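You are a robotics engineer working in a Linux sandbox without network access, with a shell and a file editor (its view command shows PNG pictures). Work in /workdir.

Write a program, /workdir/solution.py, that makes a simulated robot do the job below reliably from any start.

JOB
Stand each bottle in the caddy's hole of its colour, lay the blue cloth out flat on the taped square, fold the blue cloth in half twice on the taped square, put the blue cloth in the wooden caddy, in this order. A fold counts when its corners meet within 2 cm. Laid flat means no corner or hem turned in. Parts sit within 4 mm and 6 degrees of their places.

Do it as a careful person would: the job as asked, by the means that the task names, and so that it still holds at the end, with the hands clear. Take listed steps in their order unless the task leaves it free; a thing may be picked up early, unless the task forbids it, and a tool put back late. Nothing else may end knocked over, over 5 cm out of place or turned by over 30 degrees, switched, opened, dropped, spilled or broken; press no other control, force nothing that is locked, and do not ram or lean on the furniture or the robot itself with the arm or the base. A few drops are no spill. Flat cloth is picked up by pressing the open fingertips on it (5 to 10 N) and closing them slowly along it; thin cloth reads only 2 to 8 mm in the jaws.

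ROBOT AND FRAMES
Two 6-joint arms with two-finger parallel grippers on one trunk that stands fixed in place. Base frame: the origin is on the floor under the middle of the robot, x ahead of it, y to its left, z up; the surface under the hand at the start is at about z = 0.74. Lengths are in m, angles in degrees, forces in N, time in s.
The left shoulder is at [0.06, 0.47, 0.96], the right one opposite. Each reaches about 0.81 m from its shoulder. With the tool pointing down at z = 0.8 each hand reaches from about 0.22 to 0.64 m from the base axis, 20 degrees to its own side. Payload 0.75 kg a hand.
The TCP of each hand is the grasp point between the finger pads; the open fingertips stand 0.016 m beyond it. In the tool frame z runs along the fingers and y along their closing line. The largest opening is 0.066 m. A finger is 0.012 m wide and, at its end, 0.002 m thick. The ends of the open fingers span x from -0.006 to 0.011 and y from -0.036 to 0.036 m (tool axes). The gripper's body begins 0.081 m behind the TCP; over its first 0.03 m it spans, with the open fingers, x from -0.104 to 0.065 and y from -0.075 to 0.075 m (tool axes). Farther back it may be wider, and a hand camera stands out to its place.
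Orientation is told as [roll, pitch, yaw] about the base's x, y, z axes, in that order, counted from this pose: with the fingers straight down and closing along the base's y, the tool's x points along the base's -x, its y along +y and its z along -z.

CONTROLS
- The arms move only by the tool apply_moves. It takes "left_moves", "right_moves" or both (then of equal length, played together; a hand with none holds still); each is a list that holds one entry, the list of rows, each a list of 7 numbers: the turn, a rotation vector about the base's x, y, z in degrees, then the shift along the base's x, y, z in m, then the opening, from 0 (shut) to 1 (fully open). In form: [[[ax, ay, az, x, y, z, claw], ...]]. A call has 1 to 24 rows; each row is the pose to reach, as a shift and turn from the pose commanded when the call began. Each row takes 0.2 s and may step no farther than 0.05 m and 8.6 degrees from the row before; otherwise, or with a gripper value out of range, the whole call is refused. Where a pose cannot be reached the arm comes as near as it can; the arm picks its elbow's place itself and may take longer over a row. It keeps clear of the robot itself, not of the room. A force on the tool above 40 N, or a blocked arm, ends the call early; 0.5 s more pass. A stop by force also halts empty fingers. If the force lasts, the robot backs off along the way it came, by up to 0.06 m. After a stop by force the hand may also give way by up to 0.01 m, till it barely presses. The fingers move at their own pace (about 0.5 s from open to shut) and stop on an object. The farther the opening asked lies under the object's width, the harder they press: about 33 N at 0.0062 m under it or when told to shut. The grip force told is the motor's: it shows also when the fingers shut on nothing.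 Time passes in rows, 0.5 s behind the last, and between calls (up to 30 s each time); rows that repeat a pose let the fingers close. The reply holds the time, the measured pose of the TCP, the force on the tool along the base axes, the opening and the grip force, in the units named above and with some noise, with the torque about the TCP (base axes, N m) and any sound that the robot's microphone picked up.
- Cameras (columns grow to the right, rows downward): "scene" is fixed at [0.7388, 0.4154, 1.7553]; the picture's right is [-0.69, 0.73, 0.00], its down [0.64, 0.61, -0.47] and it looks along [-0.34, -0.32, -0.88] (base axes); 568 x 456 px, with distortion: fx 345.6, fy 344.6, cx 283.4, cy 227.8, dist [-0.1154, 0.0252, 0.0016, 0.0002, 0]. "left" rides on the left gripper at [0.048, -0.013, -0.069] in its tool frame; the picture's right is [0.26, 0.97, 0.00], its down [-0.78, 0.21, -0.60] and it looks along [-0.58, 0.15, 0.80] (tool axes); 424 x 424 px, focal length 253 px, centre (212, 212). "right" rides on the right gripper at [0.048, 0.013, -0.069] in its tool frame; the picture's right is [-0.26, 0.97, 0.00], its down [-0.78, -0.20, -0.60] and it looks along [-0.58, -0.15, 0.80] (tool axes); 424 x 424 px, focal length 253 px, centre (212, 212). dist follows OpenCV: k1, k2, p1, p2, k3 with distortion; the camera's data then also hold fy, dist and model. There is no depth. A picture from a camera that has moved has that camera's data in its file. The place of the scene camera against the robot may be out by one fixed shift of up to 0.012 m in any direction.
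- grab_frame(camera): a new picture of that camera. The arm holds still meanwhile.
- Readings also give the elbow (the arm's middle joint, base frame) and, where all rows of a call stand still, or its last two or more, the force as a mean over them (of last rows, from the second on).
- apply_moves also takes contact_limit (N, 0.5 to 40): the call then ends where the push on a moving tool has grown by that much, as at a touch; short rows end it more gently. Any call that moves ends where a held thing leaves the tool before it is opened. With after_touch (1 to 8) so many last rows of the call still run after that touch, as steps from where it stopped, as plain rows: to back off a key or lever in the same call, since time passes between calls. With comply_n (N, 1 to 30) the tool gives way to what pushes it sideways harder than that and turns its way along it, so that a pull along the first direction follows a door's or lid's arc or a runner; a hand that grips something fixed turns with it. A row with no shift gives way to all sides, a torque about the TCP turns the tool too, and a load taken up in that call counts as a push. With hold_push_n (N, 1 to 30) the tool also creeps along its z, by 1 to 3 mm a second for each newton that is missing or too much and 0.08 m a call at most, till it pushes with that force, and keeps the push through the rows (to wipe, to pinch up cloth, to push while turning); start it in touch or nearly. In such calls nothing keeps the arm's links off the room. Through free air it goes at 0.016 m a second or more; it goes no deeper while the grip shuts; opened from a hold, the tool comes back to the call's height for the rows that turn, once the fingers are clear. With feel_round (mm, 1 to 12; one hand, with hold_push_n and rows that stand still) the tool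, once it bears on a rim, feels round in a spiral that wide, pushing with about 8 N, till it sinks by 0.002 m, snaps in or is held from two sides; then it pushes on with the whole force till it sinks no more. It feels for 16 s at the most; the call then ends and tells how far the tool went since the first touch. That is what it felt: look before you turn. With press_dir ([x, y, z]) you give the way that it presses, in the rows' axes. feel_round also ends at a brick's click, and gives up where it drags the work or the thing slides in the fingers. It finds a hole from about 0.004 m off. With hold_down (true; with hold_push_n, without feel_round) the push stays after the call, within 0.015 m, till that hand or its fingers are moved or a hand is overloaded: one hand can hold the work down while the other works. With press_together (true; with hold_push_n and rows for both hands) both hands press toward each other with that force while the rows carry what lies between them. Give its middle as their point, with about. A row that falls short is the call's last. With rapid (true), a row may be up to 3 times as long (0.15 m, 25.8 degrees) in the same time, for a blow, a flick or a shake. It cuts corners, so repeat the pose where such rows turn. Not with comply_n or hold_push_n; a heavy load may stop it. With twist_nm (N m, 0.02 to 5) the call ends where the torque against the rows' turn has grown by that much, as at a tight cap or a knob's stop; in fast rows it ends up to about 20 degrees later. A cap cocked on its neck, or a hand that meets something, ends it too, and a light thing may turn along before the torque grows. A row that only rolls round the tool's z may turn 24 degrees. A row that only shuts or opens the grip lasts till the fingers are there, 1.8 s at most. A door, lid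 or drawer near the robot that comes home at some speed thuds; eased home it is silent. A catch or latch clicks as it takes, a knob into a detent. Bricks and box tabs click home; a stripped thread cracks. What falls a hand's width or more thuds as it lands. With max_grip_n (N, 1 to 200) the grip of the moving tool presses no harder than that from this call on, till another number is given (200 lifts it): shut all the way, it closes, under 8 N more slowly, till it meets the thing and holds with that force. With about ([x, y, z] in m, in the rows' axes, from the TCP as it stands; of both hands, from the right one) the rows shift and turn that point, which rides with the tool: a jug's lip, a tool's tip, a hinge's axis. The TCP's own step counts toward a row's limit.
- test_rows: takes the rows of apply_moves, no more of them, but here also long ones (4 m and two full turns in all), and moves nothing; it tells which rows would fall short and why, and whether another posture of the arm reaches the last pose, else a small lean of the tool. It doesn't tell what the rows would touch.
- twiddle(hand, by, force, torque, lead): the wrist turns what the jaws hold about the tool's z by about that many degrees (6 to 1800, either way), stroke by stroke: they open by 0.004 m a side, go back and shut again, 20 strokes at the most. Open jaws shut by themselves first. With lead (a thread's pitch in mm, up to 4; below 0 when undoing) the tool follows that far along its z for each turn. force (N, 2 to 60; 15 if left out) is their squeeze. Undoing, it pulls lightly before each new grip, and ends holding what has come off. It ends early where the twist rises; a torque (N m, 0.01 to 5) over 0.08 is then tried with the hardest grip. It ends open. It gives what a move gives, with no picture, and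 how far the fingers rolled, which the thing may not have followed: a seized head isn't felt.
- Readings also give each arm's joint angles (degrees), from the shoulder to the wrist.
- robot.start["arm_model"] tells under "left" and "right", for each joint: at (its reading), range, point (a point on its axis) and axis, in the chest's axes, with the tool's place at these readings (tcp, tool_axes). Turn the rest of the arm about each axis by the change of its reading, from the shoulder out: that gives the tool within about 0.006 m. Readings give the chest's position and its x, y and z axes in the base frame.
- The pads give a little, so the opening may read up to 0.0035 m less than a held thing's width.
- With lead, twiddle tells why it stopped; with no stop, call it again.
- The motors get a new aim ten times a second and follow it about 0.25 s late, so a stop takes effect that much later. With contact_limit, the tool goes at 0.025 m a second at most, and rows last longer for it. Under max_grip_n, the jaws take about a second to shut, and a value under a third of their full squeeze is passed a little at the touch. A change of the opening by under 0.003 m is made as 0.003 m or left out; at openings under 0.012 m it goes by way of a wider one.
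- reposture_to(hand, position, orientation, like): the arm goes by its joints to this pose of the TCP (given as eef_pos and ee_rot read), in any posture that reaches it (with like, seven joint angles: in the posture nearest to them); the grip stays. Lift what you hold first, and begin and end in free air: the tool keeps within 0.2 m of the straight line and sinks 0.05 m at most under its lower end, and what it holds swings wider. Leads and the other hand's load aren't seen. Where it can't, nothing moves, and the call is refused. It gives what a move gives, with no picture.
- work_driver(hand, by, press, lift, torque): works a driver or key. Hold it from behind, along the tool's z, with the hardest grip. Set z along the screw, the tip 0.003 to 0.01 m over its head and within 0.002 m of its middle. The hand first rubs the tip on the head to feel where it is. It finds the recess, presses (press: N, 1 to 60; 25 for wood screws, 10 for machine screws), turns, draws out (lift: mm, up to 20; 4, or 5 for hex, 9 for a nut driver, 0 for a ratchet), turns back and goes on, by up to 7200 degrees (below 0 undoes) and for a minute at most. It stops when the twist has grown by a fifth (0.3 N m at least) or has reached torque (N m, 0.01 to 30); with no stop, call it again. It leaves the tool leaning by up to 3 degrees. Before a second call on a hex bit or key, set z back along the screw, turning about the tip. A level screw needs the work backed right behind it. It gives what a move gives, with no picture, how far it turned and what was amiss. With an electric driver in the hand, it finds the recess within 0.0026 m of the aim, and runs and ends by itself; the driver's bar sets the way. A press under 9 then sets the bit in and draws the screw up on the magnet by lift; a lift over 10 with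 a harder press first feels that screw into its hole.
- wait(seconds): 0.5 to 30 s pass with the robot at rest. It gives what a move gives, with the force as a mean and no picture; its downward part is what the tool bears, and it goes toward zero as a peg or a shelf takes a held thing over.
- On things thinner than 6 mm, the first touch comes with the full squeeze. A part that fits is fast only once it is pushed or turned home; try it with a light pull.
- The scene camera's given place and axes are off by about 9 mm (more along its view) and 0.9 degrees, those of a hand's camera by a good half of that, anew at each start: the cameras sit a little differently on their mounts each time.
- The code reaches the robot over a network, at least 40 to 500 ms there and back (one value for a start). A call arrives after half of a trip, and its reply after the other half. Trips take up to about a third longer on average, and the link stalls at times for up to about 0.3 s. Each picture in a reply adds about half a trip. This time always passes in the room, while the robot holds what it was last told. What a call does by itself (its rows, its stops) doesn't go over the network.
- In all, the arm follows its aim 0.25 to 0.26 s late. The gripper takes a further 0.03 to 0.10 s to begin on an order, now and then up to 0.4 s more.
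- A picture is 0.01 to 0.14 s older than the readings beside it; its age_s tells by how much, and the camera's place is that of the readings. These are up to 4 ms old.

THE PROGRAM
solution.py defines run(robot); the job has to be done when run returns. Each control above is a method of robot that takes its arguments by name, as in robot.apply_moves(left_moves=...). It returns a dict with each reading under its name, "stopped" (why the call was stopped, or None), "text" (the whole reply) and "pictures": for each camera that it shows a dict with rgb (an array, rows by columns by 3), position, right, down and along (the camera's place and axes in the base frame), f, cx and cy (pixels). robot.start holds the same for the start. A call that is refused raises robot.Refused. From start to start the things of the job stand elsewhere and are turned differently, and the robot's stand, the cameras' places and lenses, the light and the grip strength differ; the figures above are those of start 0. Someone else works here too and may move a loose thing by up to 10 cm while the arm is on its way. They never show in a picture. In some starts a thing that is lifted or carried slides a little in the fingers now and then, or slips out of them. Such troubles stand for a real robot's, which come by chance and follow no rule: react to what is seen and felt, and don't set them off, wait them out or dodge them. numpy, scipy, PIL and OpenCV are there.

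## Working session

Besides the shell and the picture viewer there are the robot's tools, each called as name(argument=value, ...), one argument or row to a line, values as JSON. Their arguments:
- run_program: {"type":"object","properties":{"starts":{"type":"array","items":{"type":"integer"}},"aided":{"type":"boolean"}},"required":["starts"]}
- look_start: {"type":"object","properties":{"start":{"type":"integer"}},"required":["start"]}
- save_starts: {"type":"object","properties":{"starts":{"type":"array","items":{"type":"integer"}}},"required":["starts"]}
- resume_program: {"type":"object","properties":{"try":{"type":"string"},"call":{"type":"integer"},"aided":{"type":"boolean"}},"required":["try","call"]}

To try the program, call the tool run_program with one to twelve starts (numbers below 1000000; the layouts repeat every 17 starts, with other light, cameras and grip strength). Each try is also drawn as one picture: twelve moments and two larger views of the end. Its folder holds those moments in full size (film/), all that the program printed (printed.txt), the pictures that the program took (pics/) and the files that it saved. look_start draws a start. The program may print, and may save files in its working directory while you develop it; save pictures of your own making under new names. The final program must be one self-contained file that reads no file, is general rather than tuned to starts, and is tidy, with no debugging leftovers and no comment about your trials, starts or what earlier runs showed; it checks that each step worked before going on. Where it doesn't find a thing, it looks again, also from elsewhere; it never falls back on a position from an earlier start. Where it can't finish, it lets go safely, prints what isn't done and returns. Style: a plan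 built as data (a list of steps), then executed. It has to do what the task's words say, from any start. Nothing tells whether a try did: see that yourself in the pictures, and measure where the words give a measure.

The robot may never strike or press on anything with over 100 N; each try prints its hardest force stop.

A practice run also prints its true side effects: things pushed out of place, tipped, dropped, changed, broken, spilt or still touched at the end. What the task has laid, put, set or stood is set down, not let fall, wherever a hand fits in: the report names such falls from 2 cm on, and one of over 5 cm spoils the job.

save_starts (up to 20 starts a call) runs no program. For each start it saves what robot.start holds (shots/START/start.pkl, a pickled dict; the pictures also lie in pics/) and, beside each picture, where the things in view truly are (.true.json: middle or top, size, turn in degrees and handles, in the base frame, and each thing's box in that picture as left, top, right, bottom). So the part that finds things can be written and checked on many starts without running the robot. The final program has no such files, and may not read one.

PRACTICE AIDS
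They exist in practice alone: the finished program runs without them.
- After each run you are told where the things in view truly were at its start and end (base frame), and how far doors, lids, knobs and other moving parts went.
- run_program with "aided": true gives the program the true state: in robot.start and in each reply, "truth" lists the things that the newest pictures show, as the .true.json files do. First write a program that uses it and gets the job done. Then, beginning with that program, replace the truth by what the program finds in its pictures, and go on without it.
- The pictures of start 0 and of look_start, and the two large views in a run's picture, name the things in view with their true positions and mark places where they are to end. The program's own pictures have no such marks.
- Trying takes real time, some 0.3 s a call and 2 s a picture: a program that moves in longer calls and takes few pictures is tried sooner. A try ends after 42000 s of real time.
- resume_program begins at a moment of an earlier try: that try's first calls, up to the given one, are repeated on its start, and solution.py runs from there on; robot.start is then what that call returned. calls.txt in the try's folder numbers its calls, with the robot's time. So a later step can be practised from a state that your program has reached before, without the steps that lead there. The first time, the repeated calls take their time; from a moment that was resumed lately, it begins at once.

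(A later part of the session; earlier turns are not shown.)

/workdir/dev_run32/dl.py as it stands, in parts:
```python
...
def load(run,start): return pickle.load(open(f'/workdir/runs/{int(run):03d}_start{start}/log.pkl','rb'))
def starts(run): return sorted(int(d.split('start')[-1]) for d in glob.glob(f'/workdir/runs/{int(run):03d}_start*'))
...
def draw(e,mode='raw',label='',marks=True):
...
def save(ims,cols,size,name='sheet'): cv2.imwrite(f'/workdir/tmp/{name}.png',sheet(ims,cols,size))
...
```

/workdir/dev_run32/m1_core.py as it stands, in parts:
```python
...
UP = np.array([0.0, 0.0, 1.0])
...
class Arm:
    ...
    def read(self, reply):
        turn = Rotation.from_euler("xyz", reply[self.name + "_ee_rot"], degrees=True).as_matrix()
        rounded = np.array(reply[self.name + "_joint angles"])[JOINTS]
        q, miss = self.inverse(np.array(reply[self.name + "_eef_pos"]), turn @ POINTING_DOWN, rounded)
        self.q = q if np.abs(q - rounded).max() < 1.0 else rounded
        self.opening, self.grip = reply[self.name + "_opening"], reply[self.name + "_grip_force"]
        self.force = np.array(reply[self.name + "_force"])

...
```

```bash
cd /workdir/dev; python3 - <<'E'
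from dl import *
ims=[]
for s,n in ((53,478),(59,379),(57,383),(54,242),(61,322),(62,534),(60,414),(52,611)):
    L=load(33,s)
    es=[e for e in L if n<=e['n']<=n+22 and e['tag'] in('up',)][:2]+[e for e in L if n+5<=e['n']<=n+32 and e['tag'] in('surveyr',)][:1]
    for e in es: ims.append(draw(e,'zoom' if 'survey' in e['tag'] else 'raw',f'{s}'))
    ims+= [np.zeros((9,9,3),np.uint8)]*(3-len(es))
save(ims,6,330)
E
grep -A16 "^\[478 .*FOLD 2" ../runs/033_start53/out.txt | cut -c1-260
```

```text
[478 t=875.9] FOLD 2 [-0.117  0.002] [ 0.012 -0.049] -22 lean -8 ridge (0.02, 0.054) shift 2.0 force 13.0
[480 t=880.9]    edge shift left [-0.002]
[481 t=880.9]    edge shift right [-0.001]
[482 t=883.4]       settle {'left': [0.2, 1.1, 0.0], 'right': [-1.5, 0.2, 0.2]}
[483 t=884.9]       settle {'left': [0.5, 0.7, 0.1], 'right': [1.0, 1.1, 1.4]}
[485 t=887.3] press {'left': np.float64(13.0), 'right': np.float64(13.0)} {'left': ([-2.1, 0.5, 18.1], np.float64(0.0041)), 'right': ([-7.9, -8.9, 17.0], np.float64(0.0022))}
[487 t=891.9]    reshut [0.0118, 0.0103]
[488 t=893.2]    reshut [0.0118, 0.0103]
[489 t=894.5]    reshut [0.0118, 0.0102]
[489 t=894.5]    shut left lean 22 op 11.8 grip 15.2 off [ 2.3 -2.8  4.1] slid [ 1.4 -0.2] F 18.1 7.7
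[489 t=894.5]    shut right lean -8 op 10.2 grip 13.6 off [0.6 0.1 2.2] slid [0.1 0.4] F 17.0 5.1
[491 t=896.3]    hold left op 11.7 grip 14.4 corners at [99, 97, 110, 106]
[492 t=896.3]    hold right op 9.3 grip 17.2 corners at [148, 143, 156, 150]
[495 t=908.0]    set [[-152, -14, 2], [-96, 55, 3], [-112, 59, 2], [-155, -19, 1]] [89, 83, 6, 17, 95, 89] tilt [[-23.0, -22.0], [-20.0, 14.0]]
[500 t=917.6] SURVEY open 0.32 [[-152, -14, 2], [-96, 55, 3], [-112, 59, 2], [-155, -19, 1]] area 0.3 [[172, 155], 5, [36, 24, 5, 45]]
[500 t=917.6]    excess [2, 2] [27.9 33.9] fill 0.776 gaps [36. 24.  5. 45.]
[500 t=917.6]    excess [2, 1] [ 17.4 -83.1] fill 0.776 gaps [36. 24.  5. 45.]
```

View /workdir/tmp/sheet.png

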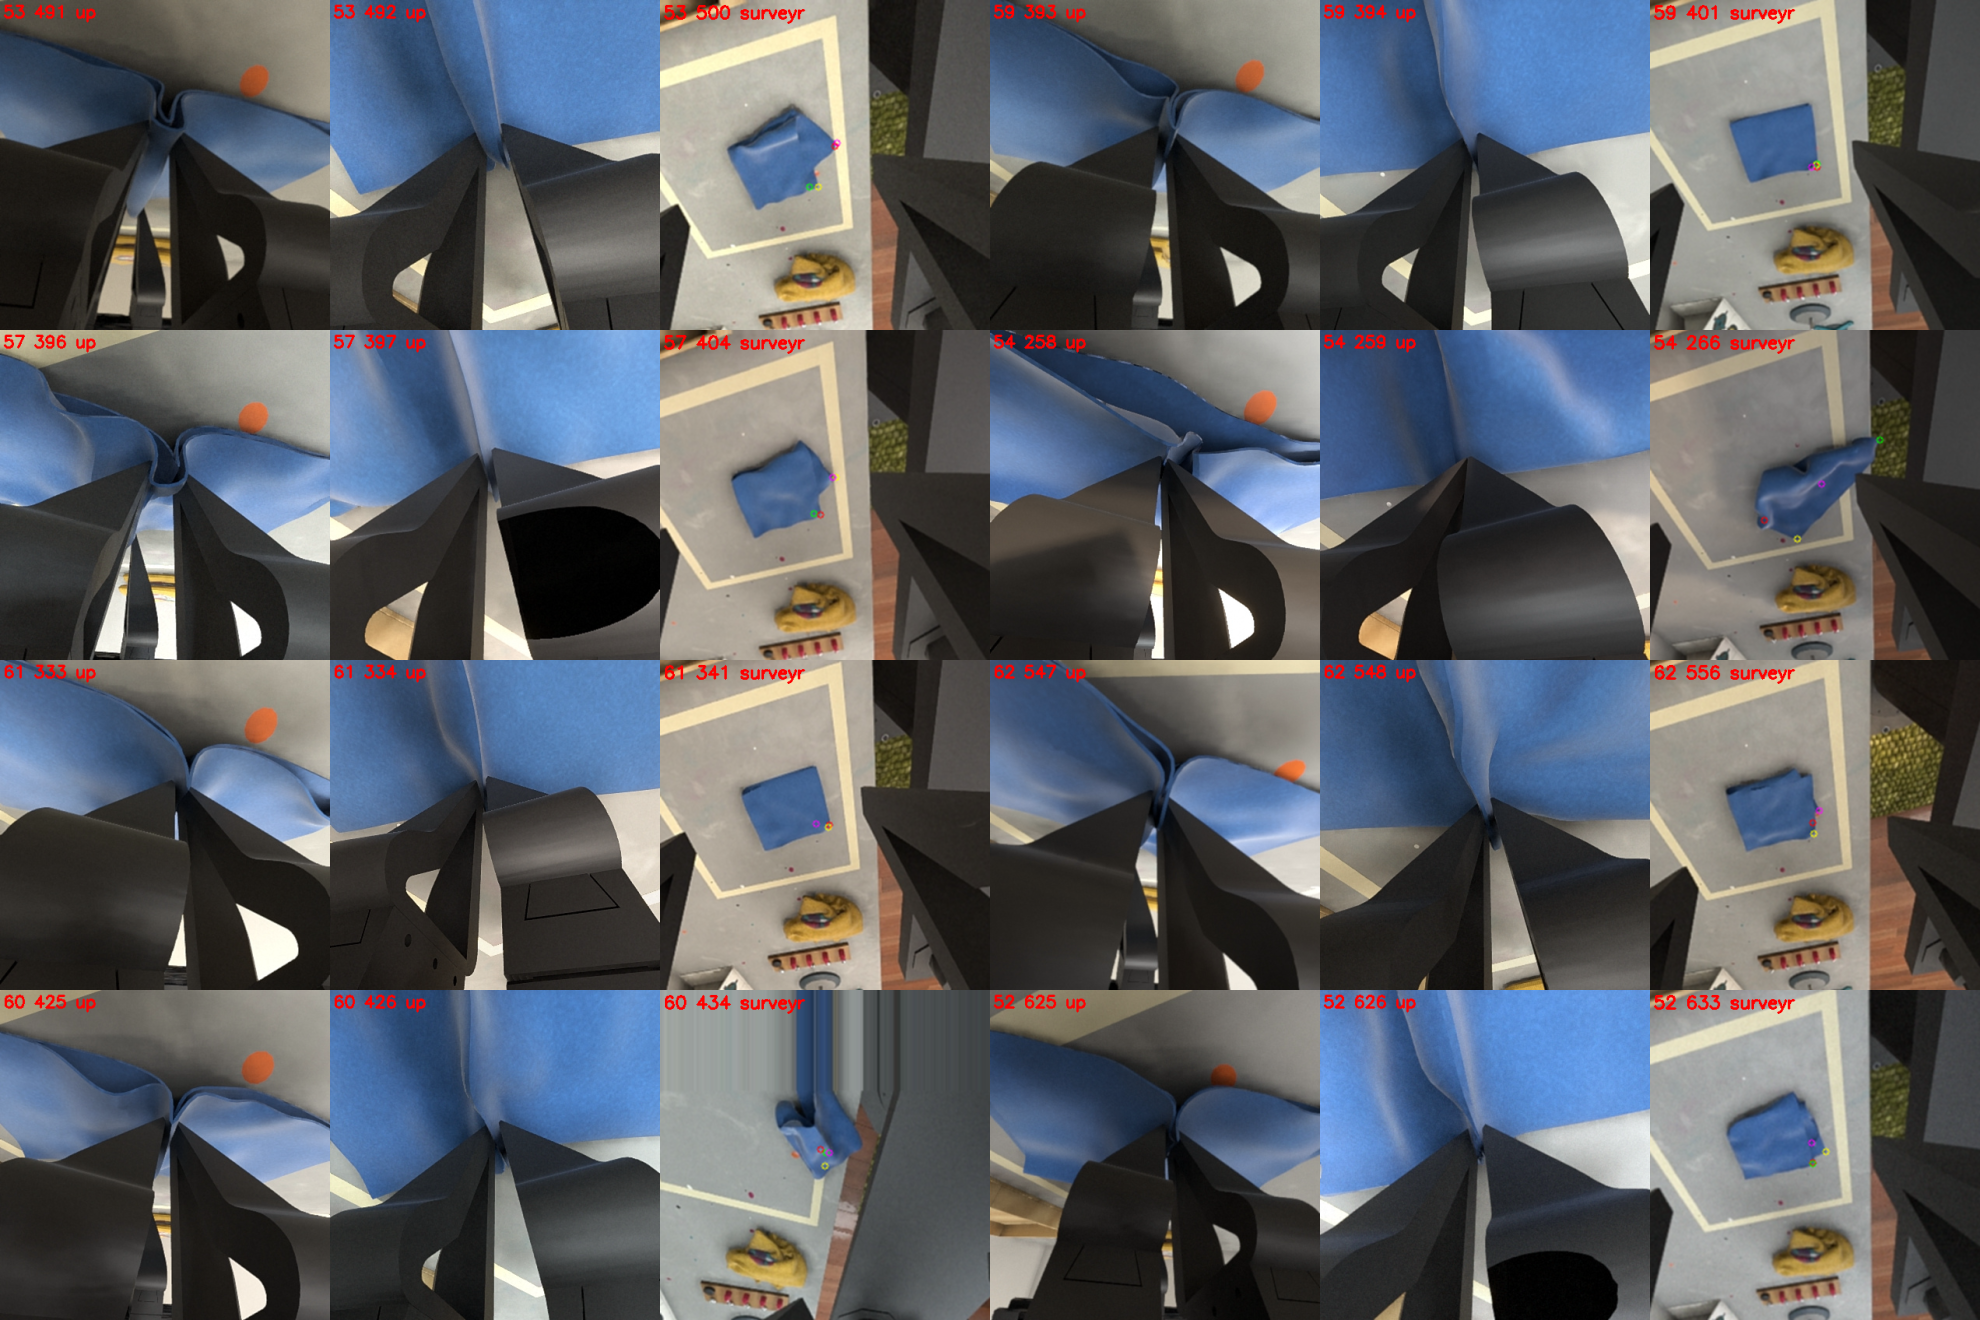

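```bash
cd /workdir/dev; cat > t70.py <<'E'
"""fold 2: slip between layers at the pinch, from the logged truth"""
import sys,re,glob,ast,pickle,numpy as np
np.set_printoptions(suppress=True,linewidth=200)
for run in sys.argv[1:]:
  for f in sorted(glob.glob(f'/workdir/runs/{run}_start*/out.txt')):
    L=open(f).read().split('\n'); log=None
    for i,l in enumerate(L):
        if 'FOLD 2' not in l: continue
        k=next((j for j in range(i,len(L)) if 'SURVEY' in L[j]),None)
        if k is None or not any(' hold ' in x for x in L[i:k]): continue
        f1=max((j for j in range(i) if 'FOLD 1' in L[j]),default=None)
        if f1 is None or L[f1].strip().endswith('P'): continue
        log=log or pickle.load(open(f.replace('out.txt','log.pkl'),'rb'))
        n=int(l[1:].split()[0]); C=lambda e: (np.array(e['truth']['blue cloth']['own_corners'])-e['origin'])*1000
        A=C([e for e in log if e['n']<=int(L[f1][1:].split()[0])][-1])
        near=np.argsort(A[:,0])[:2]; far=np.argsort(A[:,0])[2:]
        near=near[np.argsort(-A[near,1])]; far=far[np.argsort(-A[far,1])]
        order=[near[0],far[0],far[1],near[1]]
        H=C([e for e in log if e['n']<=n+4 and e['tag']=='hover'][-1])[order]
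        e=[e for e in log if e['n']>n and e['tag']=='up'][0]; U=C(e)[order]
        a=(H[0]+H[1]-H[2]-H[3])[:2]; a/=np.linalg.norm(a); b=np.array([-a[1],a[0]])
        B=np.array(ast.literal_eval(re.search(r'\[\[.*?\]\]',L[k]).group(0)),float)[order]
        ops=[x.split(' op')[1].split()[0] for x in L[i:k] if ' shut ' in x][:2]
        rel=lambda P: np.round([(P[1]-P[0])[:2]@a,(P[1]-P[0])[:2]@b,-(P[2]-P[3])[:2]@a,(P[2]-P[3])[:2]@b]).astype(int)
        print(f.split('/')[-2].replace('_start',':'),n,l.split('lean')[-1].replace('ridge','').replace('shift','s').replace('force','F') if 'lean' in l else '',ops,'B beyond T (out,hem) before',rel(H),'up',rel(U),'end',np.round([(B[0]-B[1])[0],(B[1]-B[0])[1],(B[3]-B[2])[0],(B[2]-B[3])[1]]).astype(int),'halves',np.round((B[2]+B[3]-B[0]-B[1])[:2]/2).astype(int))
E
python3 t70.py 033 028 | tr -s ' '
```

```text
033:52 275 -8 (0.02, 0.039) s 1.0 F 19.0 ['3.0', '2.1'] B beyond T (out,hem) before [11 -8 14 -1] up [ 9 -6 11 11] end [ 6 -2 17 3] halves [30 22]
033:52 611 -8 (0.02, 0.054) s 1.0 F 16.0 ['3.5', '4.5'] B beyond T (out,hem) before [ 11 0 6 -29] up [ 14 -3 3 -25] end [ 27 -20 5 -47] halves [ 12 -24]
033:53 282 -8 (0.02, 0.054) s 0.0 F 13.0 ['5.0', '3.7'] B beyond T (out,hem) before [-3 -2 2 0] up [ 15 -20 2 0] end [ 17 -14 4 -4] halves [-8 -8]
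033:53 478 -8 (0.02, 0.054) s 2.0 F 13.0 ['11.8', '10.2'] B beyond T (out,hem) before [-6 -4 1 4] up [-4 -5 1 5] end [ 43 -78 56 -69] halves [10 0]
033:54 242 -8 (0.02, 0.039) s 2.0 F 16.0 ['11.3', '0.5'] B beyond T (out,hem) before [ 9 0 -5 -1] up [ 33 -8 10 -16] end [-120 56 170 -174] halves [-77 12]
033:55 221 -8 (0.02, 0.039) s 0.0 F 13.0 ['6.0', '2.0'] B beyond T (out,hem) before [-2 -2 -2 0] up [-2 -2 -1 -1] end [ 5 -6 -1 6] halves [-3 4]
033:55 497 -2 (0.028, 0.046) s 0.0 F 16.0 ['3.8', '2.3'] B beyond T (out,hem) before [-4 0 13 4] up [ 20 -18 9 8] end [ 48 -21 7 6] halves [-24 -12]
033:56 306 -8 (0.028, 0.046) s 1.0 F 16.0 ['3.9', '1.8'] B beyond T (out,hem) before [ 2 2 0 -1] up [ 3 2 -1 0] end [ 11 11 -17 26] halves [-49 -26]
033:56 416 -8 (0.02, 0.039) s 0.0 F 13.0 ['3.9', '4.8'] B beyond T (out,hem) before [-4 1 4 4] up [-2 0 2 5] end [3 0 5 6] halves [-5 -9]
033:57 242 -8 (0.02, 0.039) s 1.0 F 13.0 ['3.9', '2.3'] B beyond T (out,hem) before [ 10 -15 0 -13] up [ 16 -24 0 -13] end [ 29 -36 1 -19] halves [-15 -18]
033:57 383 -8 (0.02, 0.054) s 0.0 F 16.0 ['12.9', '4.3'] B beyond T (out,hem) before [ 18 -7 29 -26] up [ 14 -4 18 -16] end [ 46 -61 31 -70] halves [-2 2]
033:57 550 -2 (0.028, 0.046) s 1.0 F 16.0 ['3.5', '6.6'] B beyond T (out,hem) before [-3 1 2 8] up [-1 1 23 0] end [-67 -52 -56 -22] halves [62 44]
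033:58 309 -8 (0.028, 0.046) s 2.0 F 13.0 ['4.1', '11.3'] B beyond T (out,hem) before [ 3 6 15 1] up [ 9 0 10 3] end [ 89 41 -52 11] halves [-60 42]
033:59 265 -8 (0.013, 0.039) s 1.0 F 13.0 ['2.4', '2.8'] B beyond T (out,hem) before [25 1 7 6] up [28 0 -1 6] end [ 46 -18 41 -82] halves [-36 -48]
033:59 379 -8 (0.02, 0.054) s 1.0 F 19.0 ['11.6', '4.8'] B beyond T (out,hem) before [-5 -4 10 9] up [-6 -4 3 8] end [ 2 -4 11 14] halves [ 4 -5]
033:59 587 -8 (0.013, 0.039) s 2.0 F 13.0 ['2.4', '2.8'] B beyond T (out,hem) before [ 21 -23 13 0] up [ 11 -17 28 -11] end [116 -85 23 -14] halves [-4 52]
033:60 273 -2 (0.013, 0.039) s 2.0 F 16.0 ['2.4', '8.9'] B beyond T (out,hem) before [ 1 -3 5 -1] up [ 23 -19 31 -14] end [ 56 -87 62 -84] halves [1 0]
033:60 414 -2 (0.02, 0.054) s 0.0 F 13.0 ['4.6', '4.3'] B beyond T (out,hem) before [ 1 -1 24 -13] up [-2 2 7 -4] end [ -2 -26 -17 0] halves [ 2 -17]
033:60 616 -2 (0.013, 0.039) s 1.0 F 13.0 ['2.2', '2.7'] B beyond T (out,hem) before [ 13 -12 4 -1] up [ 15 -13 6 -3] end [ 32 -99 20 -20] halves [ 9 48]
033:61 322 -2 (0.02, 0.054) s 1.0 F 19.0 ['3.7', '3.9'] B beyond T (out,hem) before [20 4 0 2] up [19 3 0 1] end [24 11 1 1] halves [-10 7]
033:62 534 -2 (0.02, 0.054) s 1.0 F 13.0 ['3.9', '3.4'] B beyond T (out,hem) before [ 19 -20 5 -2] up [ 8 -7 2 -1] end [ 16 -25 1 1] halves [10 39]
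033:63 265 -8 (0.02, 0.039) s 1.0 F 13.0 ['3.5', '1.6'] B beyond T (out,hem) before [ 20 1 -17 13] up [18 -4 -4 3] end [ 27 -5 10 -24] halves [ 20 -10]
028:36 405 ['2.2', '4.7'] B beyond T (out,hem) before [13 1 -5 -1] up [16 -3 6 -5] end [ 33 -44 30 -47] halves [-2 10]
028:38 365 ['3.5', '2.3'] B beyond T (out,hem) before [ 0 -1 8 4] up [ 0 2 20 -1] end [ 7 -7 23 0] halves [ 8 12]
028:40 274 ['3.4', '2.0'] B beyond T (out,hem) before [ 2 -1 -1 4] up [ 5 -4 -2 4] end [ 17 -20 6 4] halves [ 0 24]
028:42 205 ['4.8', '4.5'] B beyond T (out,hem) before [-1 -3 0 2] up [-1 -3 0 1] end [ 0 -3 0 2] halves [-7 2]
028:44 280 ['4.4', '2.1'] B beyond T (out,hem) before [-1 0 2 -2] up [ 1 1 4 -1] end [2 3 1 0] halves [-12 -2]
028:46 303 ['3.6', '2.1'] B beyond T (out,hem) before [4 2 6 7] up [ 7 -2 5 8] end [ 8 -7 5 8] halves [-14 -12]
028:46 501 ['3.9', '3.9'] B beyond T (out,hem) before [21 0 -2 -1] up [16 5 4 -5] end [13 -7 -7 1] halves [12 10]
```

```bash
cd /workdir/dev; python3 t50.py 033 | sed -e 's/   \[//' -e 's/\]\] z/ z/' -e 's/ \[\[/ /' | tr -s ' ' | cut -c1-100 | awk '/^==/{printf "\n%s\n",$0;next}{print}' | head -215
```

```text
== 033_start52 []
129 -> 0.3
152 F l6.9 -> 0.29
193 O l2.0 T0.276 r2.1 -> 0.97 275,255],-30,[6,11,15,10 z [ 1 1 1 11]
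219 S35 b28 s-1 l2.0 r1.6 -> 1.0 274,255],-3,[10,4,10,9 z [10 6 1 1]
240 F1 l2.6 r2.7 -> 0.52 137,260],-22,[11,12,4,6]] [ 5 18]
257 F2 19.0 l2.6 r2.9 !miss -> 0.5 139,254],-19,[10,12,11,14]] [ 20 234 255 217 239 26]
275 F2 16.0 l2.3 r10.0 !miss -> 0.51 139,253],-24,[10,12,7,9]] [ 17 243 254 229 240 14]
297 F2 19.0 l3.0 r2.1 -> 0.28 142,155],8,[6,30,25,20]] [21 28 34 42 47 6]
329 O r2.6 T0.218 l0.0 !miss -> 0.33
366 O r11.6 T0.251 l2.0 -> 0.56
393 S16 b28 s1 l5.4 r1.6 -> 0.65
417 S16 b28 s-1 l2.1 r2.5 -> 0.97 276,256],0,[15,8,31,3 z [11 15 5 7]
443 S35 b28 s-1 l3.2 r7.2 -> 0.99 278,255],7,[6,18,7,28 z [ 1 9 1 13]
472 S16 b23 s-1 l10.8 r2.2 -> 1.0 258,276],-3,[8,19,7,15 z [ 9 1 2 11]
489 S16 b23 s-1 l2.0 r0.0 !miss -> 0.97 252,274],-9,[5,19,6,15 z [8 1 2 8]
515 S35 b23 s-1 l2.0 r2.4 -> 1.0 257,275],1,[20,4,10,4 z [12 6 1 8]
540 S16 b23 s-1 l2.6 r2.0 -> 1.0 257,274],-5,[4,18,6,8 z [4 1 2 6]
561 F1 l2.6 r2.6 -> 0.53 128,277],-23,[7,8,3,5]] [11 24]
578 F2 19.0 l2.6 r4.3 !miss -> 0.52 130,276],-27,[13,9,7,5]] [255 265 24 13 250 260]
594 F2 13.0 l2.6 r5.5 !miss -> 0.52 133,279],-29,[24,12,10,8]] [239 248 31 12 249 259]
611 F2 13.0 l2.4 r0.0 !miss -> 0.51 132,273],-35,[21,10,8,5]] [242 253 30 13 248 259]
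633 F2 16.0 l3.5 r4.5 -> 0.3 157,144],0,[29,30,7,21]] [13 31 48 34 59 46]
662 O l2.2 T0.247 r0.0 !miss -> 0.38
694 O l1.8 T0.246 r0.0 !miss -> 0.34

== 033_start53 []
114 -> 0.42
137 F l2.2 -> 0.28
166 O l1.8 T0.279 r0.0 !miss -> 0.38
179 O r0.0 !miss -> 0.38
222 O r1.6 T0.254 l1.9 -> 0.38
261 O r1.9 T0.329 l1.9 -> 0.99 278,255],-4,[9,3,13,5 z [1 5 1 1]
282 F1 l2.5 r2.5 -> 0.52 139,256],-22,[8,5,5,8]] [3 5]
302 F2 13.0 l5.0 r3.7 -> 0.28 134,146],3,[12,9,13,13]] [22 26 20 4 5 6]
 STOW r7.6 -> END [18 20 14 4 7 7]
336 -> 0.27
355 F r5.0 -> 0.2
393 O l2.9 T0.256 r2.5 -> 0.38
460 O l2.4 T0.235 r4.2 T0.231 l2.1 T0.335 r1.9 -> 0.99 276,255],2,[9,13,11,6 z [ 1 13 1 1]
478 F1 l2.5 r2.2 -> 0.52 139,257],-22,[12,3,4,11]] [5 8]
500 F2 13.0 l11.8 r10.2 -> 0.32 [172,155],5,[36,24,5,45]] [89 83 6 17 95 89]
538 O l2.5 T0.247 r2.1 -> 0.5
567 O r1.8 T0.309 l0.0 !miss -> 0.38
600 O l2.5 T0.274 r2.2 -> 0.63
666 O l5.6 T0.23 r1.9 T0.231 l3.2 T0.258 r1.8 -> 0.36

== 033_start54 []
114 -> 0.35
133 F l5.1 -> 0.35
170 O r1.9 T0.318 l1.9 -> 0.5
195 S16 b28 s-1 l1.9 r4.9 -> 0.99 255,279],2,[7,5,18,7 z [ 1 1 12 1]
223 S16 b23 s-1 l2.2 r9.7 -> 1.0 260,276],0,[5,16,4,9 z [ 1 14 3 1]
242 F1 l2.4 r2.4 -> 0.52 128,277],-23,[6,8,3,5]] [9 9]
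266 F2 16.0 l11.3 r0.5 -> 0.4 148,246],-49,[22,87,41,5]] [245 88 133 243 113 144]
306 O l1.9 T0.325 r1.9 -> 0.54
323 S16 b23 s-1 l1.9 r0.0 !miss -> 0.54
350 S16 b28 s-1 l2.2 r2.2 -> 0.98 281,254],5,[2,13,5,22 z [ 1 1 1 13]
368 S35 b23 s-1 l0.0 r1.9 !miss -> 0.99 276,254],4,[3,15,5,18 z [ 1 1 2 13]
389 S16 b23 s1 l1.9 r1.9 !he cloth is not in the fingers -> 0.97 276,256],1,[3,18,6,18 z [ 1 1 6 13]
407 S35 b28 s-1 l0.0 r1.9 !miss -> 0.95 274,253],0,[13,18,5,18 z [ 1 1 7 13]
430 S16 b23 s-1 l2.2 r1.9 -> 0.99 258,276],-5,[5,25,5,17 z [ 2 1 4 15]
456 S16 b23 s1 l1.9 r11.9 !he cloth is not in the fingers -> 0.49
493 O r2.4 T0.274 l1.9 -> 0.53
517 S16 b23 s-1 l2.2 r2.4 -> 0.97 259,275],-3,[22,4,20,5 z [15 11 1 7]
540 S35 b28 s1 l3.2 r1.9 -> 0.99 259,279],-2,[17,6,21,5 z [15 4 1 7]
566 S16 b28 s-1 l2.4 r1.9 -> 0.98 259,275],-2,[5,21,5,24 z [ 8 1 4 14]
591 S16 b23 s-1 l3.2 r2.4 -> 0.84
628 O l1.9 T0.345 r1.9 -> 0.55
653 S16 b28 s-1 l2.4 r3.8 -> 0.95 253,274],-4,[21,7,29,5 z [12 3 1 10]
682 S16 b28 s-1 l11.3 r1.9 -> 0.94 255,275],-3,[4,23,3,26 z [ 8 1 7 18]
708 S16 b23 s-1 l3.5 r1.9 -> 0.99 257,275],-8,[16,6,24,4 z [12 1 2 6]

== 033_start55 []
122 -> 0.31
143 F l4.6 -> 0.3
178 O r1.9 T0.332 l1.9 -> 0.67
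200 S16 b28 s-1 l1.8 r2.4 -> 0.99 257,275],0,[6,7,5,4 z [1 8 2 1]
221 F1 l2.6 r2.6 -> 0.52 128,276],-21,[7,7,4,4]] [3 3]
243 F2 13.0 l6.0 r2.0 -> 0.26 143,132],5,[8,16,8,5]] [ 7 7 8 6 5 10]
 STOW r7.7 -> END [11 6 8 5 4 2]
280 -> 0.27
302 F r10.3 -> 0.34
338 O l1.8 T0.316 r2.5 -> 0.59
362 S16 b23 s-1 l1.7 r5.2 -> 1.0 276,257],-4,[18,3,11,4 z [17 2 1 6]
388 S35 b23 s-1 l1.9 r1.9 -> 1.0 277,257],3,[5,18,5,8 z [1 1 2 2]
410 S16 b28 s-1 l2.5 r1.8 -> 1.0 278,256],-4,[20,4,11,5 z [18 3 1 7]
432 S16 b28 s-1 l2.0 r2.5 -> 1.0 280,256],-9,[5,20,5,8 z [1 2 4 7]
459 S35 b28 s-1 l2.0 r5.5 -> 1.0 275,255],-4,[17,4,7,5 z [16 6 1 7]
480 F1 l2.6 r2.5 -> 0.52 138,257],-22,[7,3,3,9]] [ 8 21]
497 F2 13.0 l0.0 r0.0 !miss -> 0.52 138,256],-26,[7,3,3,8]] [ 20 255 250 242 237 5]
516 F2 16.0 l3.8 r2.3 -> 0.26 133,149],0,[7,15,21,20]] [18 55 3 54 17 52]
 STOW r4.1 -> END [19 38 4 36 21 36]
549 -> 0.27
569 F r7.4 -> 0.18
611 O r1.9 T0.281 l2.2 -> 0.5
654 O l1.8 T0.291 r2.8 -> 0.5
677 S16 b23 s-1 l2.2 r2.8 -> 0.85

== 033_start56 []
108 -> 0.39
130 F l6.3 -> 0.24
169 O r2.0 T0.31 l2.5 -> 0.63
192 S35 b28 s-1 l4.3 r2.5 -> 0.99 257,276],-1,[25,5,15,6 z [24 12 9 1]
215 S16 b28 s1 l2.4 r2.1 -> 1.0 257,276],-7,[22,3,13,9 z [24 3 4 1]
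238 S35 b23 s1 l1.9 r1.9 -> 1.0 260,278],2,[21,6,8,7 z [23 4 3 1]
264 S35 b23 s1 l3.9 r1.9 -> 1.0 260,276],2,[21,4,9,8 z [23 6 1 1]
288 S16 b23 s-1 l2.1 r1.8 -> 0.99 258,277],1,[5,8,7,9 z [ 1 1 1 10]
306 F1 l2.6 r2.6 -> 0.53 [129,277],-22,[6,7,3,6]] [ 1 10]
329 F2 16.0 l3.9 r1.8 -> 0.21 143,121],29,[34,18,5,38]] [39 68 16 31 47 71]
368 O l3.5 T0.252 r3.0 -> 0.5
395 S16 b28 s-1 l2.7 r6.0 -> 0.99 258,275],-6,[13,7,12,6 z [19 2 1 1]
416 F1 l2.6 r2.6 -> 0.53 128,277],-21,[7,4,3,11]] [ 5 19]
439 F2 13.0 l3.9 r4.8 -> 0.27 143,133],4,[5,9,10,9]] [26 12 3 20 25 9]
 STOW r10.8 -> END [31 14 3 24 31 12]
472 -> 0.27
493 F r3.2 -> 0.38
565 O r2.3 T0.231 l3.4 T0.238 r1.9 T0.258 l3.5 -> 0.51
591 S16 b23 s-1 l7.9 r1.8 -> 0.97 255,274],0,[10,9,19,10 z [ 1 1 25 10]
614 S16 b28 s-1 l2.1 r2.2 -> 0.82
634 S16 b28 s-1 l2.5 r1.8 -> 0.99 255,275],-5,[16,5,13,5 z [ 1 1 19 6]
657 S35 b23 s1 l1.9 r2.2 -> 0.99 257,275],1,[15,9,9,5 z [ 1 1 17 6]
675 F1 l2.6 r2.5 -> 0.52 128,277],-21,[8,5,5,4]] [ 7 13]
689 F2 16.0 l3.2 r3.6 !miss -> 0.5 127,271],-23,[7,6,5,6]] [264 264 17 7 248 247]

== 033_start57 []
101 -> 0.28
124 F l3.1 -> 0.25
164 O l8.6 T0.286 r2.0 -> 0.53
192 S16 b23 s-1 l2.7 r1.6 -> 1.0 279,255],-3,[5,8,4,11 z [ 1 1 11 4]
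211 F1 l2.0 r2.3 -> 0.47 129,256],-22,[8,9,7,5]] [2 6]
228 F2 19.0 l2.3 r2.0 !miss -> 0.47 132,252],-26,[4,9,6,9]] [ 8 247 251 242 246 13]
242 F2 19.0 l3.1 r2.0 !miss -> 0.49 135,253],-21,[5,10,4,11]] [ 19 255 255 244 245 13]
261 F2 13.0 l3.9 r2.3 -> 0.29 134,159],0,[13,13,16,24]] [46 10 9 39 54 19]
298 O l2.7 T0.249 r2.3 -> 0.58
319 S16 b28 s-1 l2.3 r2.3 -> 0.98 257,274],-4,[14,10,17,7 z [ 1 17 8 1]
345 S35 b23 s-1 l7.8 r2.0 -> 0.99 256,274],0,[6,16,7,8 z [ 1 12 2 2]
366 F1 l2.7 r2.7 -> 0.51 127,276],-23,[11,15,4,6]] [4 7]
383 F2 19.0 l2.3 r0.0 !miss -> 0.49 131,269],-29,[25,16,9,9]] [226 245 39 20 256 274]
404 F2 16.0 l12.9 r4.3 -> 0.28 167,145],3,[30,23,7,34]] [12 77 77 76 75 5]
441 O l2.3 T0.243 r2.0 -> 0.57
466 S16 b28 s-1 l2.3 r2.0 -> 0.99 274,257],-1,[19,5,9,8 z [18 1 9 1]
492 S35 b28 s1 l5.9 r2.0 -> 0.96 274,254],8,[17,9,8,8 z [18 7 4 1]
506 S35 b23 s-1 l2.0 r0.0 !miss -> 0.95 274,250],9,[17,8,14,5 z [18 3 3 1]
532 S16 b23 s-1 l11.7 r2.0 -> 0.99 255,275],9,[8,11,12,6 z [ 1 2 14 1]
550 F1 l2.7 r2.3 -> 0.51 129,275],-22,[12,6,4,4]] [8 8]
570 F2 16.0 l3.5 r6.6 -> 0.29 alse [108 145 63 85 96 92]
584 -> 0.29
598 -> 0.29
612 -> 0.29
626 -> 0.29
640 -> 0.29
654 -> 0.29
668 -> 0.29
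682 -> 0.29
696 -> 0.29
710 -> 0.29
724 -> 0.29
738 -> 0.29
752 -> 0.29
766 -> 0.29
780 -> 0.29
794 -> 0.29

== 033_start58 []
108 -> 0.28
129 F l6.7 -> 0.33
164 O r1.7 T0.335 l1.7 -> 0.57
186 S16 b28 s-1 l2.6 r2.6 -> 0.83
211 S16 b28 s-1 l2.0 r2.3 -> 1.0 276,257],5,[16,9,4,8 z [11 12 5 10]
233 S35 b28 s-1 l2.6 r1.7 -> 0.97 275,255],-2,[10,22,9,3 z [ 1 20 2 1]
255 S35 b23 s-1 l2.0 r1.7 -> 0.99 277,255],-9,[14,6,9,9 z [ 1 9 11 12]
276 F1 l2.3 r2.6 -> 0.52 137,258],-20,[7,4,5,10]] [12 21]
293 F2 16.0 l2.0 r3.8 !miss -> 0.5 139,247],-24,[7,7,5,5]] [ 13 243 222 245 224 21]
309 F2 19.0 l2.6 r11.0 !miss -> 0.5 142,249],-29,[11,7,12,9]] [ 13 247 232 250 235 15]
331 F2 13.0 l4.1 r11.3 -> 0.24 alse [105 114 147 31 44 54]
345 -> 0.24
359 -> 0.24
373 -> 0.24
387 -> 0.24
401 -> 0.24
415 -> 0.24
429 -> 0.24
443 -> 0.24
457 -> 0.24
471 -> 0.24
485 -> 0.24
499 -> 0.24
513 -> 0.24
527 -> 0.24
541 -> 0.24
555 -> 0.24
569 -> 0.24
583 -> 0.24
597 -> 0.24
611 -> 0.24
625 -> 0.24
639 -> 0.24
653 -> 0.24
667 -> 0.24
681 -> 0.24
695 -> 0.24
709 -> 0.24
723 -> 0.24
737 -> 0.24
751 -> 0.24
765 -> 0.24
779 -> 0.24
793 -> 0.24
807 -> 0.24
821 -> 0.24

== 033_start59 []
98 -> 0.37
```

```bash
cd /workdir/dev; grep -A22 "^\[550 .*FOLD 2" ../runs/033_start57/out.txt | cut -c1-420; echo; grep -A20 "^\[306 .*FOLD 2" ../runs/033_start56/out.txt | cut -c1-420 | tail -9; echo; grep -h "^\[[0-9]* t=[0-9.]*\]     \[" ../runs/033_start*/out.txt | sed -e 's/^\[[0-9]* t=[0-9.]*\] *//' -e 's/[0-9.]\+/N/g' | sort | uniq -c | sort -rn | cut -c1-330 | head -30
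```

```text
[550 t=882.5] FOLD 2 [-0.118 -0.001] [ 0.001 -0.049] -22 lean -2 ridge (0.028, 0.046) shift 1.0 force 16.0
[552 t=887.2]    edge shift left [-0.]
[553 t=887.2]    edge shift right [-0.004]
[554 t=889.3]       settle {'left': [0.7, -0.2, 1.2], 'right': [1.0, 0.6, -0.4]}
[556 t=891.3] press {'left': np.float64(16.0), 'right': np.float64(16.0)} {'left': ([-0.8, 0.0, 19.5], np.float64(0.0027)), 'right': ([7.5, 5.7, 22.3], np.float64(0.0014))}
[558 t=895.6]    reshut [0.0039, 0.0086]
[559 t=897.3]    reshut [0.0039, 0.007]
[560 t=898.5]    shut left lean 28 op 3.5 grip 16.6 off [ 0.5 -1.6  2.7] slid [1.7 0. ] F 19.5 6.8
[560 t=898.5]    shut right lean -2 op 6.6 grip 19.4 off [-0.2 -0.3  1.4] slid [-2.   1.2] F 22.3 8.4
[562 t=900.2]    hold left op 3.5 grip 15.7 corners at [119, 121, 121, 96]
[563 t=900.2]    hold right op 4.3 grip 15.4 corners at [139, 149, 149, 122]
[564 t=904.4]     ['left hand out of reach, approached as far as the arm can: row 16 (row 16: the arm would meet the other arm; short by 0.006 m and 3.0 degrees)', 'right hand out of reach, approached as far as the arm can: row 16 (row 16: the arm would meet the other arm; short by 0.009 m and 3.0 degrees)', 'the right wrist leant on something, up to 13 N']
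[565 t=905.3]     ['right hand out of reach, approached as far as the arm can: row 1 (row 1: the arm would meet the other arm; short by 0.037 m and 8.0 degrees)', 'the right wrist leant on something, up to 22 N']
[565 t=905.3]    set [[-234, 57, 41], [-228, 38, 20], [-235, 60, 38], [-235, 42, 52]] [29, 4, 19, 29, 33, 23] tilt [[-19.0, -31.0], [-21.0, -1.0]]
[566 t=907.9]     ['the right wrist leant on something, up to 22 N']
[570 t=914.6] SURVEY open 0.29 [[-139, -16, -739], [-196, -75, -668], [-263, -23, -664], [-195, 6, -719]] area 0.0 False
[580 t=925.9] MISHAP lay the cloth flat on the square the blue cloth is not to be seen
[584 t=932.2] SURVEY open 0.29 [[-139, -16, -739], [-196, -75, -668], [-263, -23, -664], [-195, 6, -719]] area 0.0 False
[594 t=942.3] MISHAP lay the cloth flat on the square the blue cloth is not to be seen
[598 t=948.5] SURVEY open 0.29 [[-139, -16, -739], [-196, -75, -668], [-263, -23, -664], [-195, 6, -719]] area 0.0 False
[608 t=958.8] MISHAP lay the cloth flat on the square the blue cloth is not to be seen
[612 t=965.1] SURVEY open 0.29 [[-139, -16, -739], [-196, -75, -668], [-263, -23, -664], [-195, 6, -719]] area 0.0 False
[622 t=975.0] MISHAP lay the cloth flat on the square the blue cloth is not to be seen

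[316 t=542.6] press {'left': 18.72, 'right': 18.080000000000002} {'left': ([0.1, -1.7, 17.2], np.float64(0.0029)), 'right': ([5.7, 5.4, 18.2], np.float64(0.0011))}
[318 t=548.2]    shut left lean 22 op 3.9 grip 15.3 off [-4.1  5.3  2.9] slid [1.2 1. ] F 17.2 8.4
[318 t=548.2]    shut right lean -8 op 1.8 grip 15.4 off [-4.9 -2.8  1.1] slid [-2.8  1. ] F 18.2 8.8
[319 t=549.1]     ['left hand out of reach, approached as far as the arm can: row 1 (row 1: the arm would meet the other arm; short by 0.012 m and 0.0 degrees)']
[320 t=549.1]    hold left op 3.9 grip 15.2 corners at [115, 121, 121, 112]
[321 t=549.1]    hold right op 1.8 grip 14.9 corners at [152, 150, 150, 148]
[322 t=552.9]     ['right hand out of reach, approached as far as the arm can: row 11 (row 11: the arm would meet the other arm; short by 0.011 m and 4.0 degrees)']
[323 t=553.9]     ['right hand out of reach, approached as far as the arm can: row 1 (row 1: the arm would meet the other arm; short by 0.009 m and 3.0 degrees)']
[324 t=555.5]    set [[-151, 51, 17], [-174, 41, 23], [-166, 33, 28], [-138, 43, 25]] [26, 26, 17, 12, 36, 30] tilt [[-2.0, -26.0], [-10.0, 6.0]]

    226 ['stops so far: N']
     42 ['stopped in row N (left hand): the held thing left the tool; the commanded pose is now the measured one']
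     38 ['stopped in row N (right hand): the held thing left the tool; the commanded pose is now the measured one']
     14 ['right hand out of reach, approached as far as the arm can: row N (row N: the arm would meet the other arm; short by N m and N degrees)']
      5 ['left hand out of reach, approached as far as the arm can: row N (row N: the arm would meet the other arm; short by N m and N degrees)', 'right hand out of reach, approached as far as the arm can: row N (row N: the arm would meet the other arm; short by N m and N degrees)']
      4 ['stops so far: N', 'stopped in row N (left hand): the held thing left the tool; the commanded pose is now the measured one']
      3 ['left hand out of reach, approached as far as the arm can: row N (row N: the arm would meet the other arm; short by N m and N degrees)']
      2 ['right hand out of reach, approached as far as the arm can: row N (row N: the arm would meet the other arm; short by N m and N degrees)', 'stops so far: N']
      2 ['left hand out of reach, approached as far as the arm can: row N (row N: the arm would meet the other arm; short by N m and N degrees)', 'stops so far: N']
      1 ['the right wrist leant on something, up to N N']
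      1 ['stops so far: N', 'stopped in row N (right hand): the held thing left the tool; the commanded pose is now the measured one']
      1 ['stops so far: N', 'stopped in row N (left hand): the arm was blocked (arm near the other arm); the commanded pose is now the measured one']
      1 ['right hand out of reach, approached as far as the arm can: row N (row N: the arm would meet the other arm; short by N m and N degrees)', 'the right wrist leant on something, up to N N']
      1 ['left hand out of reach, approached as far as the arm can: row N (row N: the arm would meet the other arm; short by N m and N degrees)', 'the right wrist leant on something, up to N N']
      1 ['left hand out of reach, approached as far as the arm can: row N (row N: the arm would meet the other arm; short by N m and N degrees)', 'right hand out of reach, approached as far as the arm can: row N (row N: the arm would meet the other arm; short by N m and N degrees)', 'the right wrist leant on something, up to N N
      1 ['left hand out of reach, approached as far as the arm can: row N (row N: the arm would meet the other arm; short by N m and N degrees)', 'right hand out of reach, approached as far as the arm can: row N (row N: the arm would meet the other arm; short by N m and N degrees)', 'stops so far: N']
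      1 ["right hand out of reach, approached as far as the arm can: row N (row N: the arm would meet the robot's body; short by N m and N degrees)"]
```

```bash
cd /workdir/dev; python3 - <<'E'
import glob,re,pickle,numpy as np
for f in sorted(glob.glob('/workdir/runs/033_start*/out.txt')):
    last=''
    for l in open(f):
        if re.search('FOLD|SPREAD|OPEN UP|STOW|FETCH|BOTTLES',l): last=l.strip()
        if 'out of reach,' in l or 'leant' in l or 'blocked' in l:
            print(f.split('/')[-2][-2:],l.split(']')[0][1:],'|',re.sub(r'\[[^\]]*\]','',last)[:60],'|',re.findall(r'(\w+) hand out of reach[^(]*\(row (\d+): the arm would meet (?:the )?([^;]*); short by ([\d.]+) m and ([\d.]+)',l),re.findall('leant[^\']*|blocked',l))
E
```

```text
54 416 t=717.1 |  SPREAD 16 bite 0.023 sense -1 force 11.0 ), array()] | [('right', '1', "robot's body", '0.008', '1.0')] []
56 310 t=535.5 |  FOLD 2   -22 lean -8 ridge (0.028, 0.046) shift 1.0 force 1 | [('left', '3', 'other arm', '0.004', '0.0')] []
56 311 t=536.5 |  FOLD 2   -22 lean -8 ridge (0.028, 0.046) shift 1.0 force 1 | [('right', '1', 'other arm', '0.007', '0.0')] []
56 312 t=537.5 |  FOLD 2   -22 lean -8 ridge (0.028, 0.046) shift 1.0 force 1 | [('right', '1', 'other arm', '0.006', '0.0')] []
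56 313 t=538.5 |  FOLD 2   -22 lean -8 ridge (0.028, 0.046) shift 1.0 force 1 | [('left', '1', 'other arm', '0.011', '1.0'), ('right', '1', 'other arm', '0.006', '0.0')] []
56 314 t=539.4 |  FOLD 2   -22 lean -8 ridge (0.028, 0.046) shift 1.0 force 1 | [('left', '1', 'other arm', '0.009', '1.0'), ('right', '1', 'other arm', '0.009', '0.0')] []
56 319 t=549.1 |  FOLD 2   -22 lean -8 ridge (0.028, 0.046) shift 1.0 force 1 | [('left', '1', 'other arm', '0.012', '0.0')] []
56 322 t=552.9 |  FOLD 2   -22 lean -8 ridge (0.028, 0.046) shift 1.0 force 1 | [('right', '11', 'other arm', '0.011', '4.0')] []
56 323 t=553.9 |  FOLD 2   -22 lean -8 ridge (0.028, 0.046) shift 1.0 force 1 | [('right', '1', 'other arm', '0.009', '3.0')] []
56 432 t=750.4 |  FOLD 2   -21 lean -8 ridge (0.02, 0.039) shift 0.0 force 13 | [('left', '16', 'other arm', '0.01', '6.0')] []
57 564 t=904.4 |  FOLD 2   -22 lean -2 ridge (0.028, 0.046) shift 1.0 force 1 | [('left', '16', 'other arm', '0.006', '3.0'), ('right', '16', 'other arm', '0.009', '3.0')] ['leant on something, up to 13 N']
57 565 t=905.3 |  FOLD 2   -22 lean -2 ridge (0.028, 0.046) shift 1.0 force 1 | [('right', '1', 'other arm', '0.037', '8.0')] ['leant on something, up to 22 N']
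57 566 t=907.9 |  FOLD 2   -22 lean -2 ridge (0.028, 0.046) shift 1.0 force 1 | [] ['leant on something, up to 22 N']
58 324 t=562.6 |  FOLD 2   -29 lean -8 ridge (0.028, 0.046) shift 2.0 force 1 | [('left', '16', 'other arm', '0.013', '6.0')] ['leant on something, up to 4 N']
58 325 t=564.4 |  FOLD 2   -29 lean -8 ridge (0.028, 0.046) shift 2.0 force 1 | [('left', '5', 'other arm', '0.008', '1.0'), ('right', '5', 'other arm', '0.006', '0.0')] []
60 258 t=417.2 |  FOLD 2   -26 lean -2 ridge (0.028, 0.046) shift 0.0 force 1 | [('right', '3', 'other arm', '0.012', '0.0')] []
60 259 t=418.1 |  FOLD 2   -26 lean -2 ridge (0.028, 0.046) shift 0.0 force 1 | [('right', '1', 'other arm', '0.018', '0.0')] []
60 260 t=418.9 |  FOLD 2   -26 lean -2 ridge (0.028, 0.046) shift 0.0 force 1 | [('right', '1', 'other arm', '0.015', '0.0')] []
60 261 t=419.8 |  FOLD 2   -26 lean -2 ridge (0.028, 0.046) shift 0.0 force 1 | [('right', '1', 'other arm', '0.012', '0.0')] []
60 262 t=420.6 |  FOLD 2   -26 lean -2 ridge (0.028, 0.046) shift 0.0 force 1 | [('right', '1', 'other arm', '0.018', '0.0')] []
60 264 t=422.7 |  FOLD 2   -26 lean -2 ridge (0.028, 0.046) shift 0.0 force 1 | [('right', '1', 'other arm', '0.007', '1.0')] []
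60 390 t=643.3 |  FOLD 2   -25 lean -2 ridge (0.028, 0.046) shift 1.0 force 1 | [('left', '3', 'other arm', '0.012', '0.0'), ('right', '3', 'other arm', '0.024', '0.0')] []
60 391 t=644.1 |  FOLD 2   -25 lean -2 ridge (0.028, 0.046) shift 1.0 force 1 | [('right', '1', 'other arm', '0.028', '0.0')] []
60 392 t=645.1 |  FOLD 2   -25 lean -2 ridge (0.028, 0.046) shift 1.0 force 1 | [('right', '1', 'other arm', '0.025', '1.0')] []
60 393 t=646.1 |  FOLD 2   -25 lean -2 ridge (0.028, 0.046) shift 1.0 force 1 | [('right', '1', 'other arm', '0.02', '1.0')] []
60 394 t=647.0 |  FOLD 2   -25 lean -2 ridge (0.028, 0.046) shift 1.0 force 1 | [('right', '1', 'other arm', '0.031', '1.0')] []
60 396 t=649.6 |  FOLD 2   -25 lean -2 ridge (0.028, 0.046) shift 1.0 force 1 | [] ['blocked']
60 396 t=649.6 |  FOLD 2   -25 lean -2 ridge (0.028, 0.046) shift 1.0 force 1 | [] ['blocked']
60 396 t=649.6 |  FOLD 2   -25 lean -2 ridge (0.028, 0.046) shift 1.0 force 1 | [] ['blocked']
60 397 t=651.1 |  FOLD 2   -25 lean -2 ridge (0.028, 0.046) shift 1.0 force 1 | [('left', '4', 'other arm', '0.016', '0.0')] []
60 427 t=698.9 |  FOLD 2   -30 lean -2 ridge (0.02, 0.054) shift 0.0 force 13 | [('right', '10', 'other arm', '0.01', '3.0')] []
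60 428 t=699.9 |  FOLD 2   -30 lean -2 ridge (0.02, 0.054) shift 0.0 force 13 | [('right', '1', 'other arm', '0.008', '2.0')] []
60 429 t=700.7 |  FOLD 2   -30 lean -2 ridge (0.02, 0.054) shift 0.0 force 13 | [('left', '1', 'other arm', '0.012', '0.0'), ('right', '1', 'other arm', '0.019', '4.0')] []
60 629 t=1049.7 |  FOLD 2   -20 lean -2 ridge (0.013, 0.039) shift 1.0 force 1 | [('left', '15', 'other arm', '0.005', '3.0')] []
62 549 t=912.7 |  FOLD 2   -17 lean -2 ridge (0.02, 0.054) shift 1.0 force 13 | [('left', '15', 'other arm', '0.007', '4.0'), ('right', '15', 'other arm', '0.007', '2.0')] []
```

```bash
cd /workdir/dev; grep -v "settle\|press" ../runs/027_start32/out.txt | cut -c1-240 | head -60; grep -n "closure_test" -A28 r*.py | head -50 | cut -c1-200
```

```text
[0 t=436.8] JOB 08:55:55 rig, bottles, cloth = resumed(robot, "026_start32", 293) ; closure_test(rig, cloth, [ ;  [([32,26,19,13,7,0,0,0], {})], ;  [([32,26,19,13], {}), ([0,0], {})], ;  [([0,0], {})], ;  [([32,26,19,13,7,0,0,0], dict(max_g
[4 t=439.2] SURVEY open 0.99 [[-111, -164, 1], [-131, 111, 1], [112, 138, 1], [142, -130, 1]] area 0.96 [[254, 276], 5, [5, 12, 7, 9]]
[6 t=442.2]    edge shift left [-0.001]
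[7 t=442.2]    edge shift right [-0.003]
[13 t=450.5]     [([32, 26, 19, 13, 7, 0, 0, 0], {})] t 450.5 ['39.5/0', '39.2/0']
[14 t=458.9]     after t 458.9 ['3.6/5', '2.3/33']
[15 t=460.0]     wait t 460.0 ['3.6/6', '2.3/33']
[16 t=461.1]     wait t 461.1 ['3.6/5', '2.3/33']
[19 t=463.8]     [([32, 26, 19, 13], {}), ([0, 0], {})] t 463.8 ['38.1/0', '38.5/0']
[20 t=466.4]     after t 466.4 ['12.2/0', '12.8/0']
[21 t=472.1]     after t 472.1 ['3.8/4', '4.8/4']
[22 t=473.2]     wait t 473.2 ['3.8/4', '4.8/4']
[23 t=474.3]     wait t 474.3 ['3.8/4', '4.8/4']
[26 t=477.2]     [([0, 0], {})] t 477.2 ['37.8/0', '38.9/0']
[27 t=483.0]     after t 483.0 ['2.8/9', '2.7/11']
[28 t=484.1]     wait t 484.1 ['2.8/10', '2.7/11']
[29 t=485.2]     wait t 485.2 ['2.8/9', '2.7/11']
[32 t=487.5]     [([32, 26, 19, 13, 7, 0, 0, 0], {'max_grip_n': 200})] t 487.5 ['37.4/0', '38.2/0']
[33 t=495.7]     after t 495.7 ['2.4/33', '2.3/32']
[34 t=496.8]     wait t 496.8 ['2.4/32', '2.3/33']
[35 t=497.9]     wait t 497.9 ['2.4/32', '2.3/33']
[38 t=500.8]     [([0, 0], {'max_grip_n': 30})] t 500.8 ['38.2/0', '38.3/0']
[39 t=506.5]     after t 506.5 ['2.8/9', '2.6/11']
[40 t=507.6]     wait t 507.6 ['2.8/10', '2.6/12']
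[41 t=508.7]     wait t 508.7 ['2.8/10', '2.6/11']
[44 t=510.8]     [([0, 0], {'max_grip_n': 20})] t 510.8 ['37.7/0', '38.9/0']
[45 t=513.7]     after t 513.7 ['2.5/22', '2.5/20']
[46 t=514.8]     wait t 514.8 ['2.5/21', '2.5/20']
[47 t=515.9]     wait t 515.9 ['2.5/21', '2.5/20']
[50 t=518.4]     [([32, 26, 19, 13, 0, 0], {'max_grip_n': 30})] t 518.4 ['38.2/0', '38.5/0']
[51 t=526.0]     after t 526.0 ['3.4/5', '2.3/33']
[52 t=527.1]     wait t 527.1 ['3.4/4', '2.3/33']
[53 t=528.1]     wait t 528.1 ['3.4/4', '2.3/33']
[56 t=531.0] real seconds 961
r10.py:13:def closure_test(rig, cloth, schemes):
r10.py-14-    pinches = ridge_pair(cloth)
r10.py-15-    cloth.approach(*pinches)
r10.py-16-    hands = HANDS
r10.py-17-    def at_height(height):
r10.py-18-        return {p.hand: to(at(p.place, 0.001 + height), p.R, p.opening / JAW) for p in pinches}
r10.py-19-    rig.move(leg(0.03, **at_height(0.02)), leg(0.01, **at_height(0.007)))
r10.py-20-    rig.settle(hands, 0.0015)
r10.py-21-    rig.move(leg(**at_height(0.0)), free=False)
r10.py-22-    push = rig.press(hands, 7.0)
r10.py-23-    for scheme in schemes:
r10.py-24-        grip_state(rig, str(scheme))
r10.py-25-        for widths, options in scheme:
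r10.py-26-            with suppress(Stopped):
r10.py-27-                rig.move(*(leg(**{h: to(claw=w / 66, press=push[h]) for h in hands}) for w in widths), free=False, **options)
r10.py-28-            grip_state(rig, "after")
r10.py-29-        for _ in range(2):
r10.py-30-            SPY.wait(seconds=0.5); grip_state(rig, "wait")
r10.py-31-        [rig.look(h, "shut") for h in hands]
r10.py-32-        with suppress(Stopped):
r10.py-33-            rig.move(leg(rows=5, **{p.hand: to(claw=p.opening / JAW, press=push[p.hand]) for p in pinches}), leg(**{h: to(press=push[h]) for h in hands}), free=False)
```

```bash
cd /workdir/dev; python3 - <<'E'
from dl import *
ims=[]
for s in starts(33):
    L=load(33,s)
    for e in L:
        if e['tag'] in('corner','corner2'): ims.append(draw(e,'raw',f'{s}'))
print(len(ims)); save(ims,4,490)
E
```

```text
12
```

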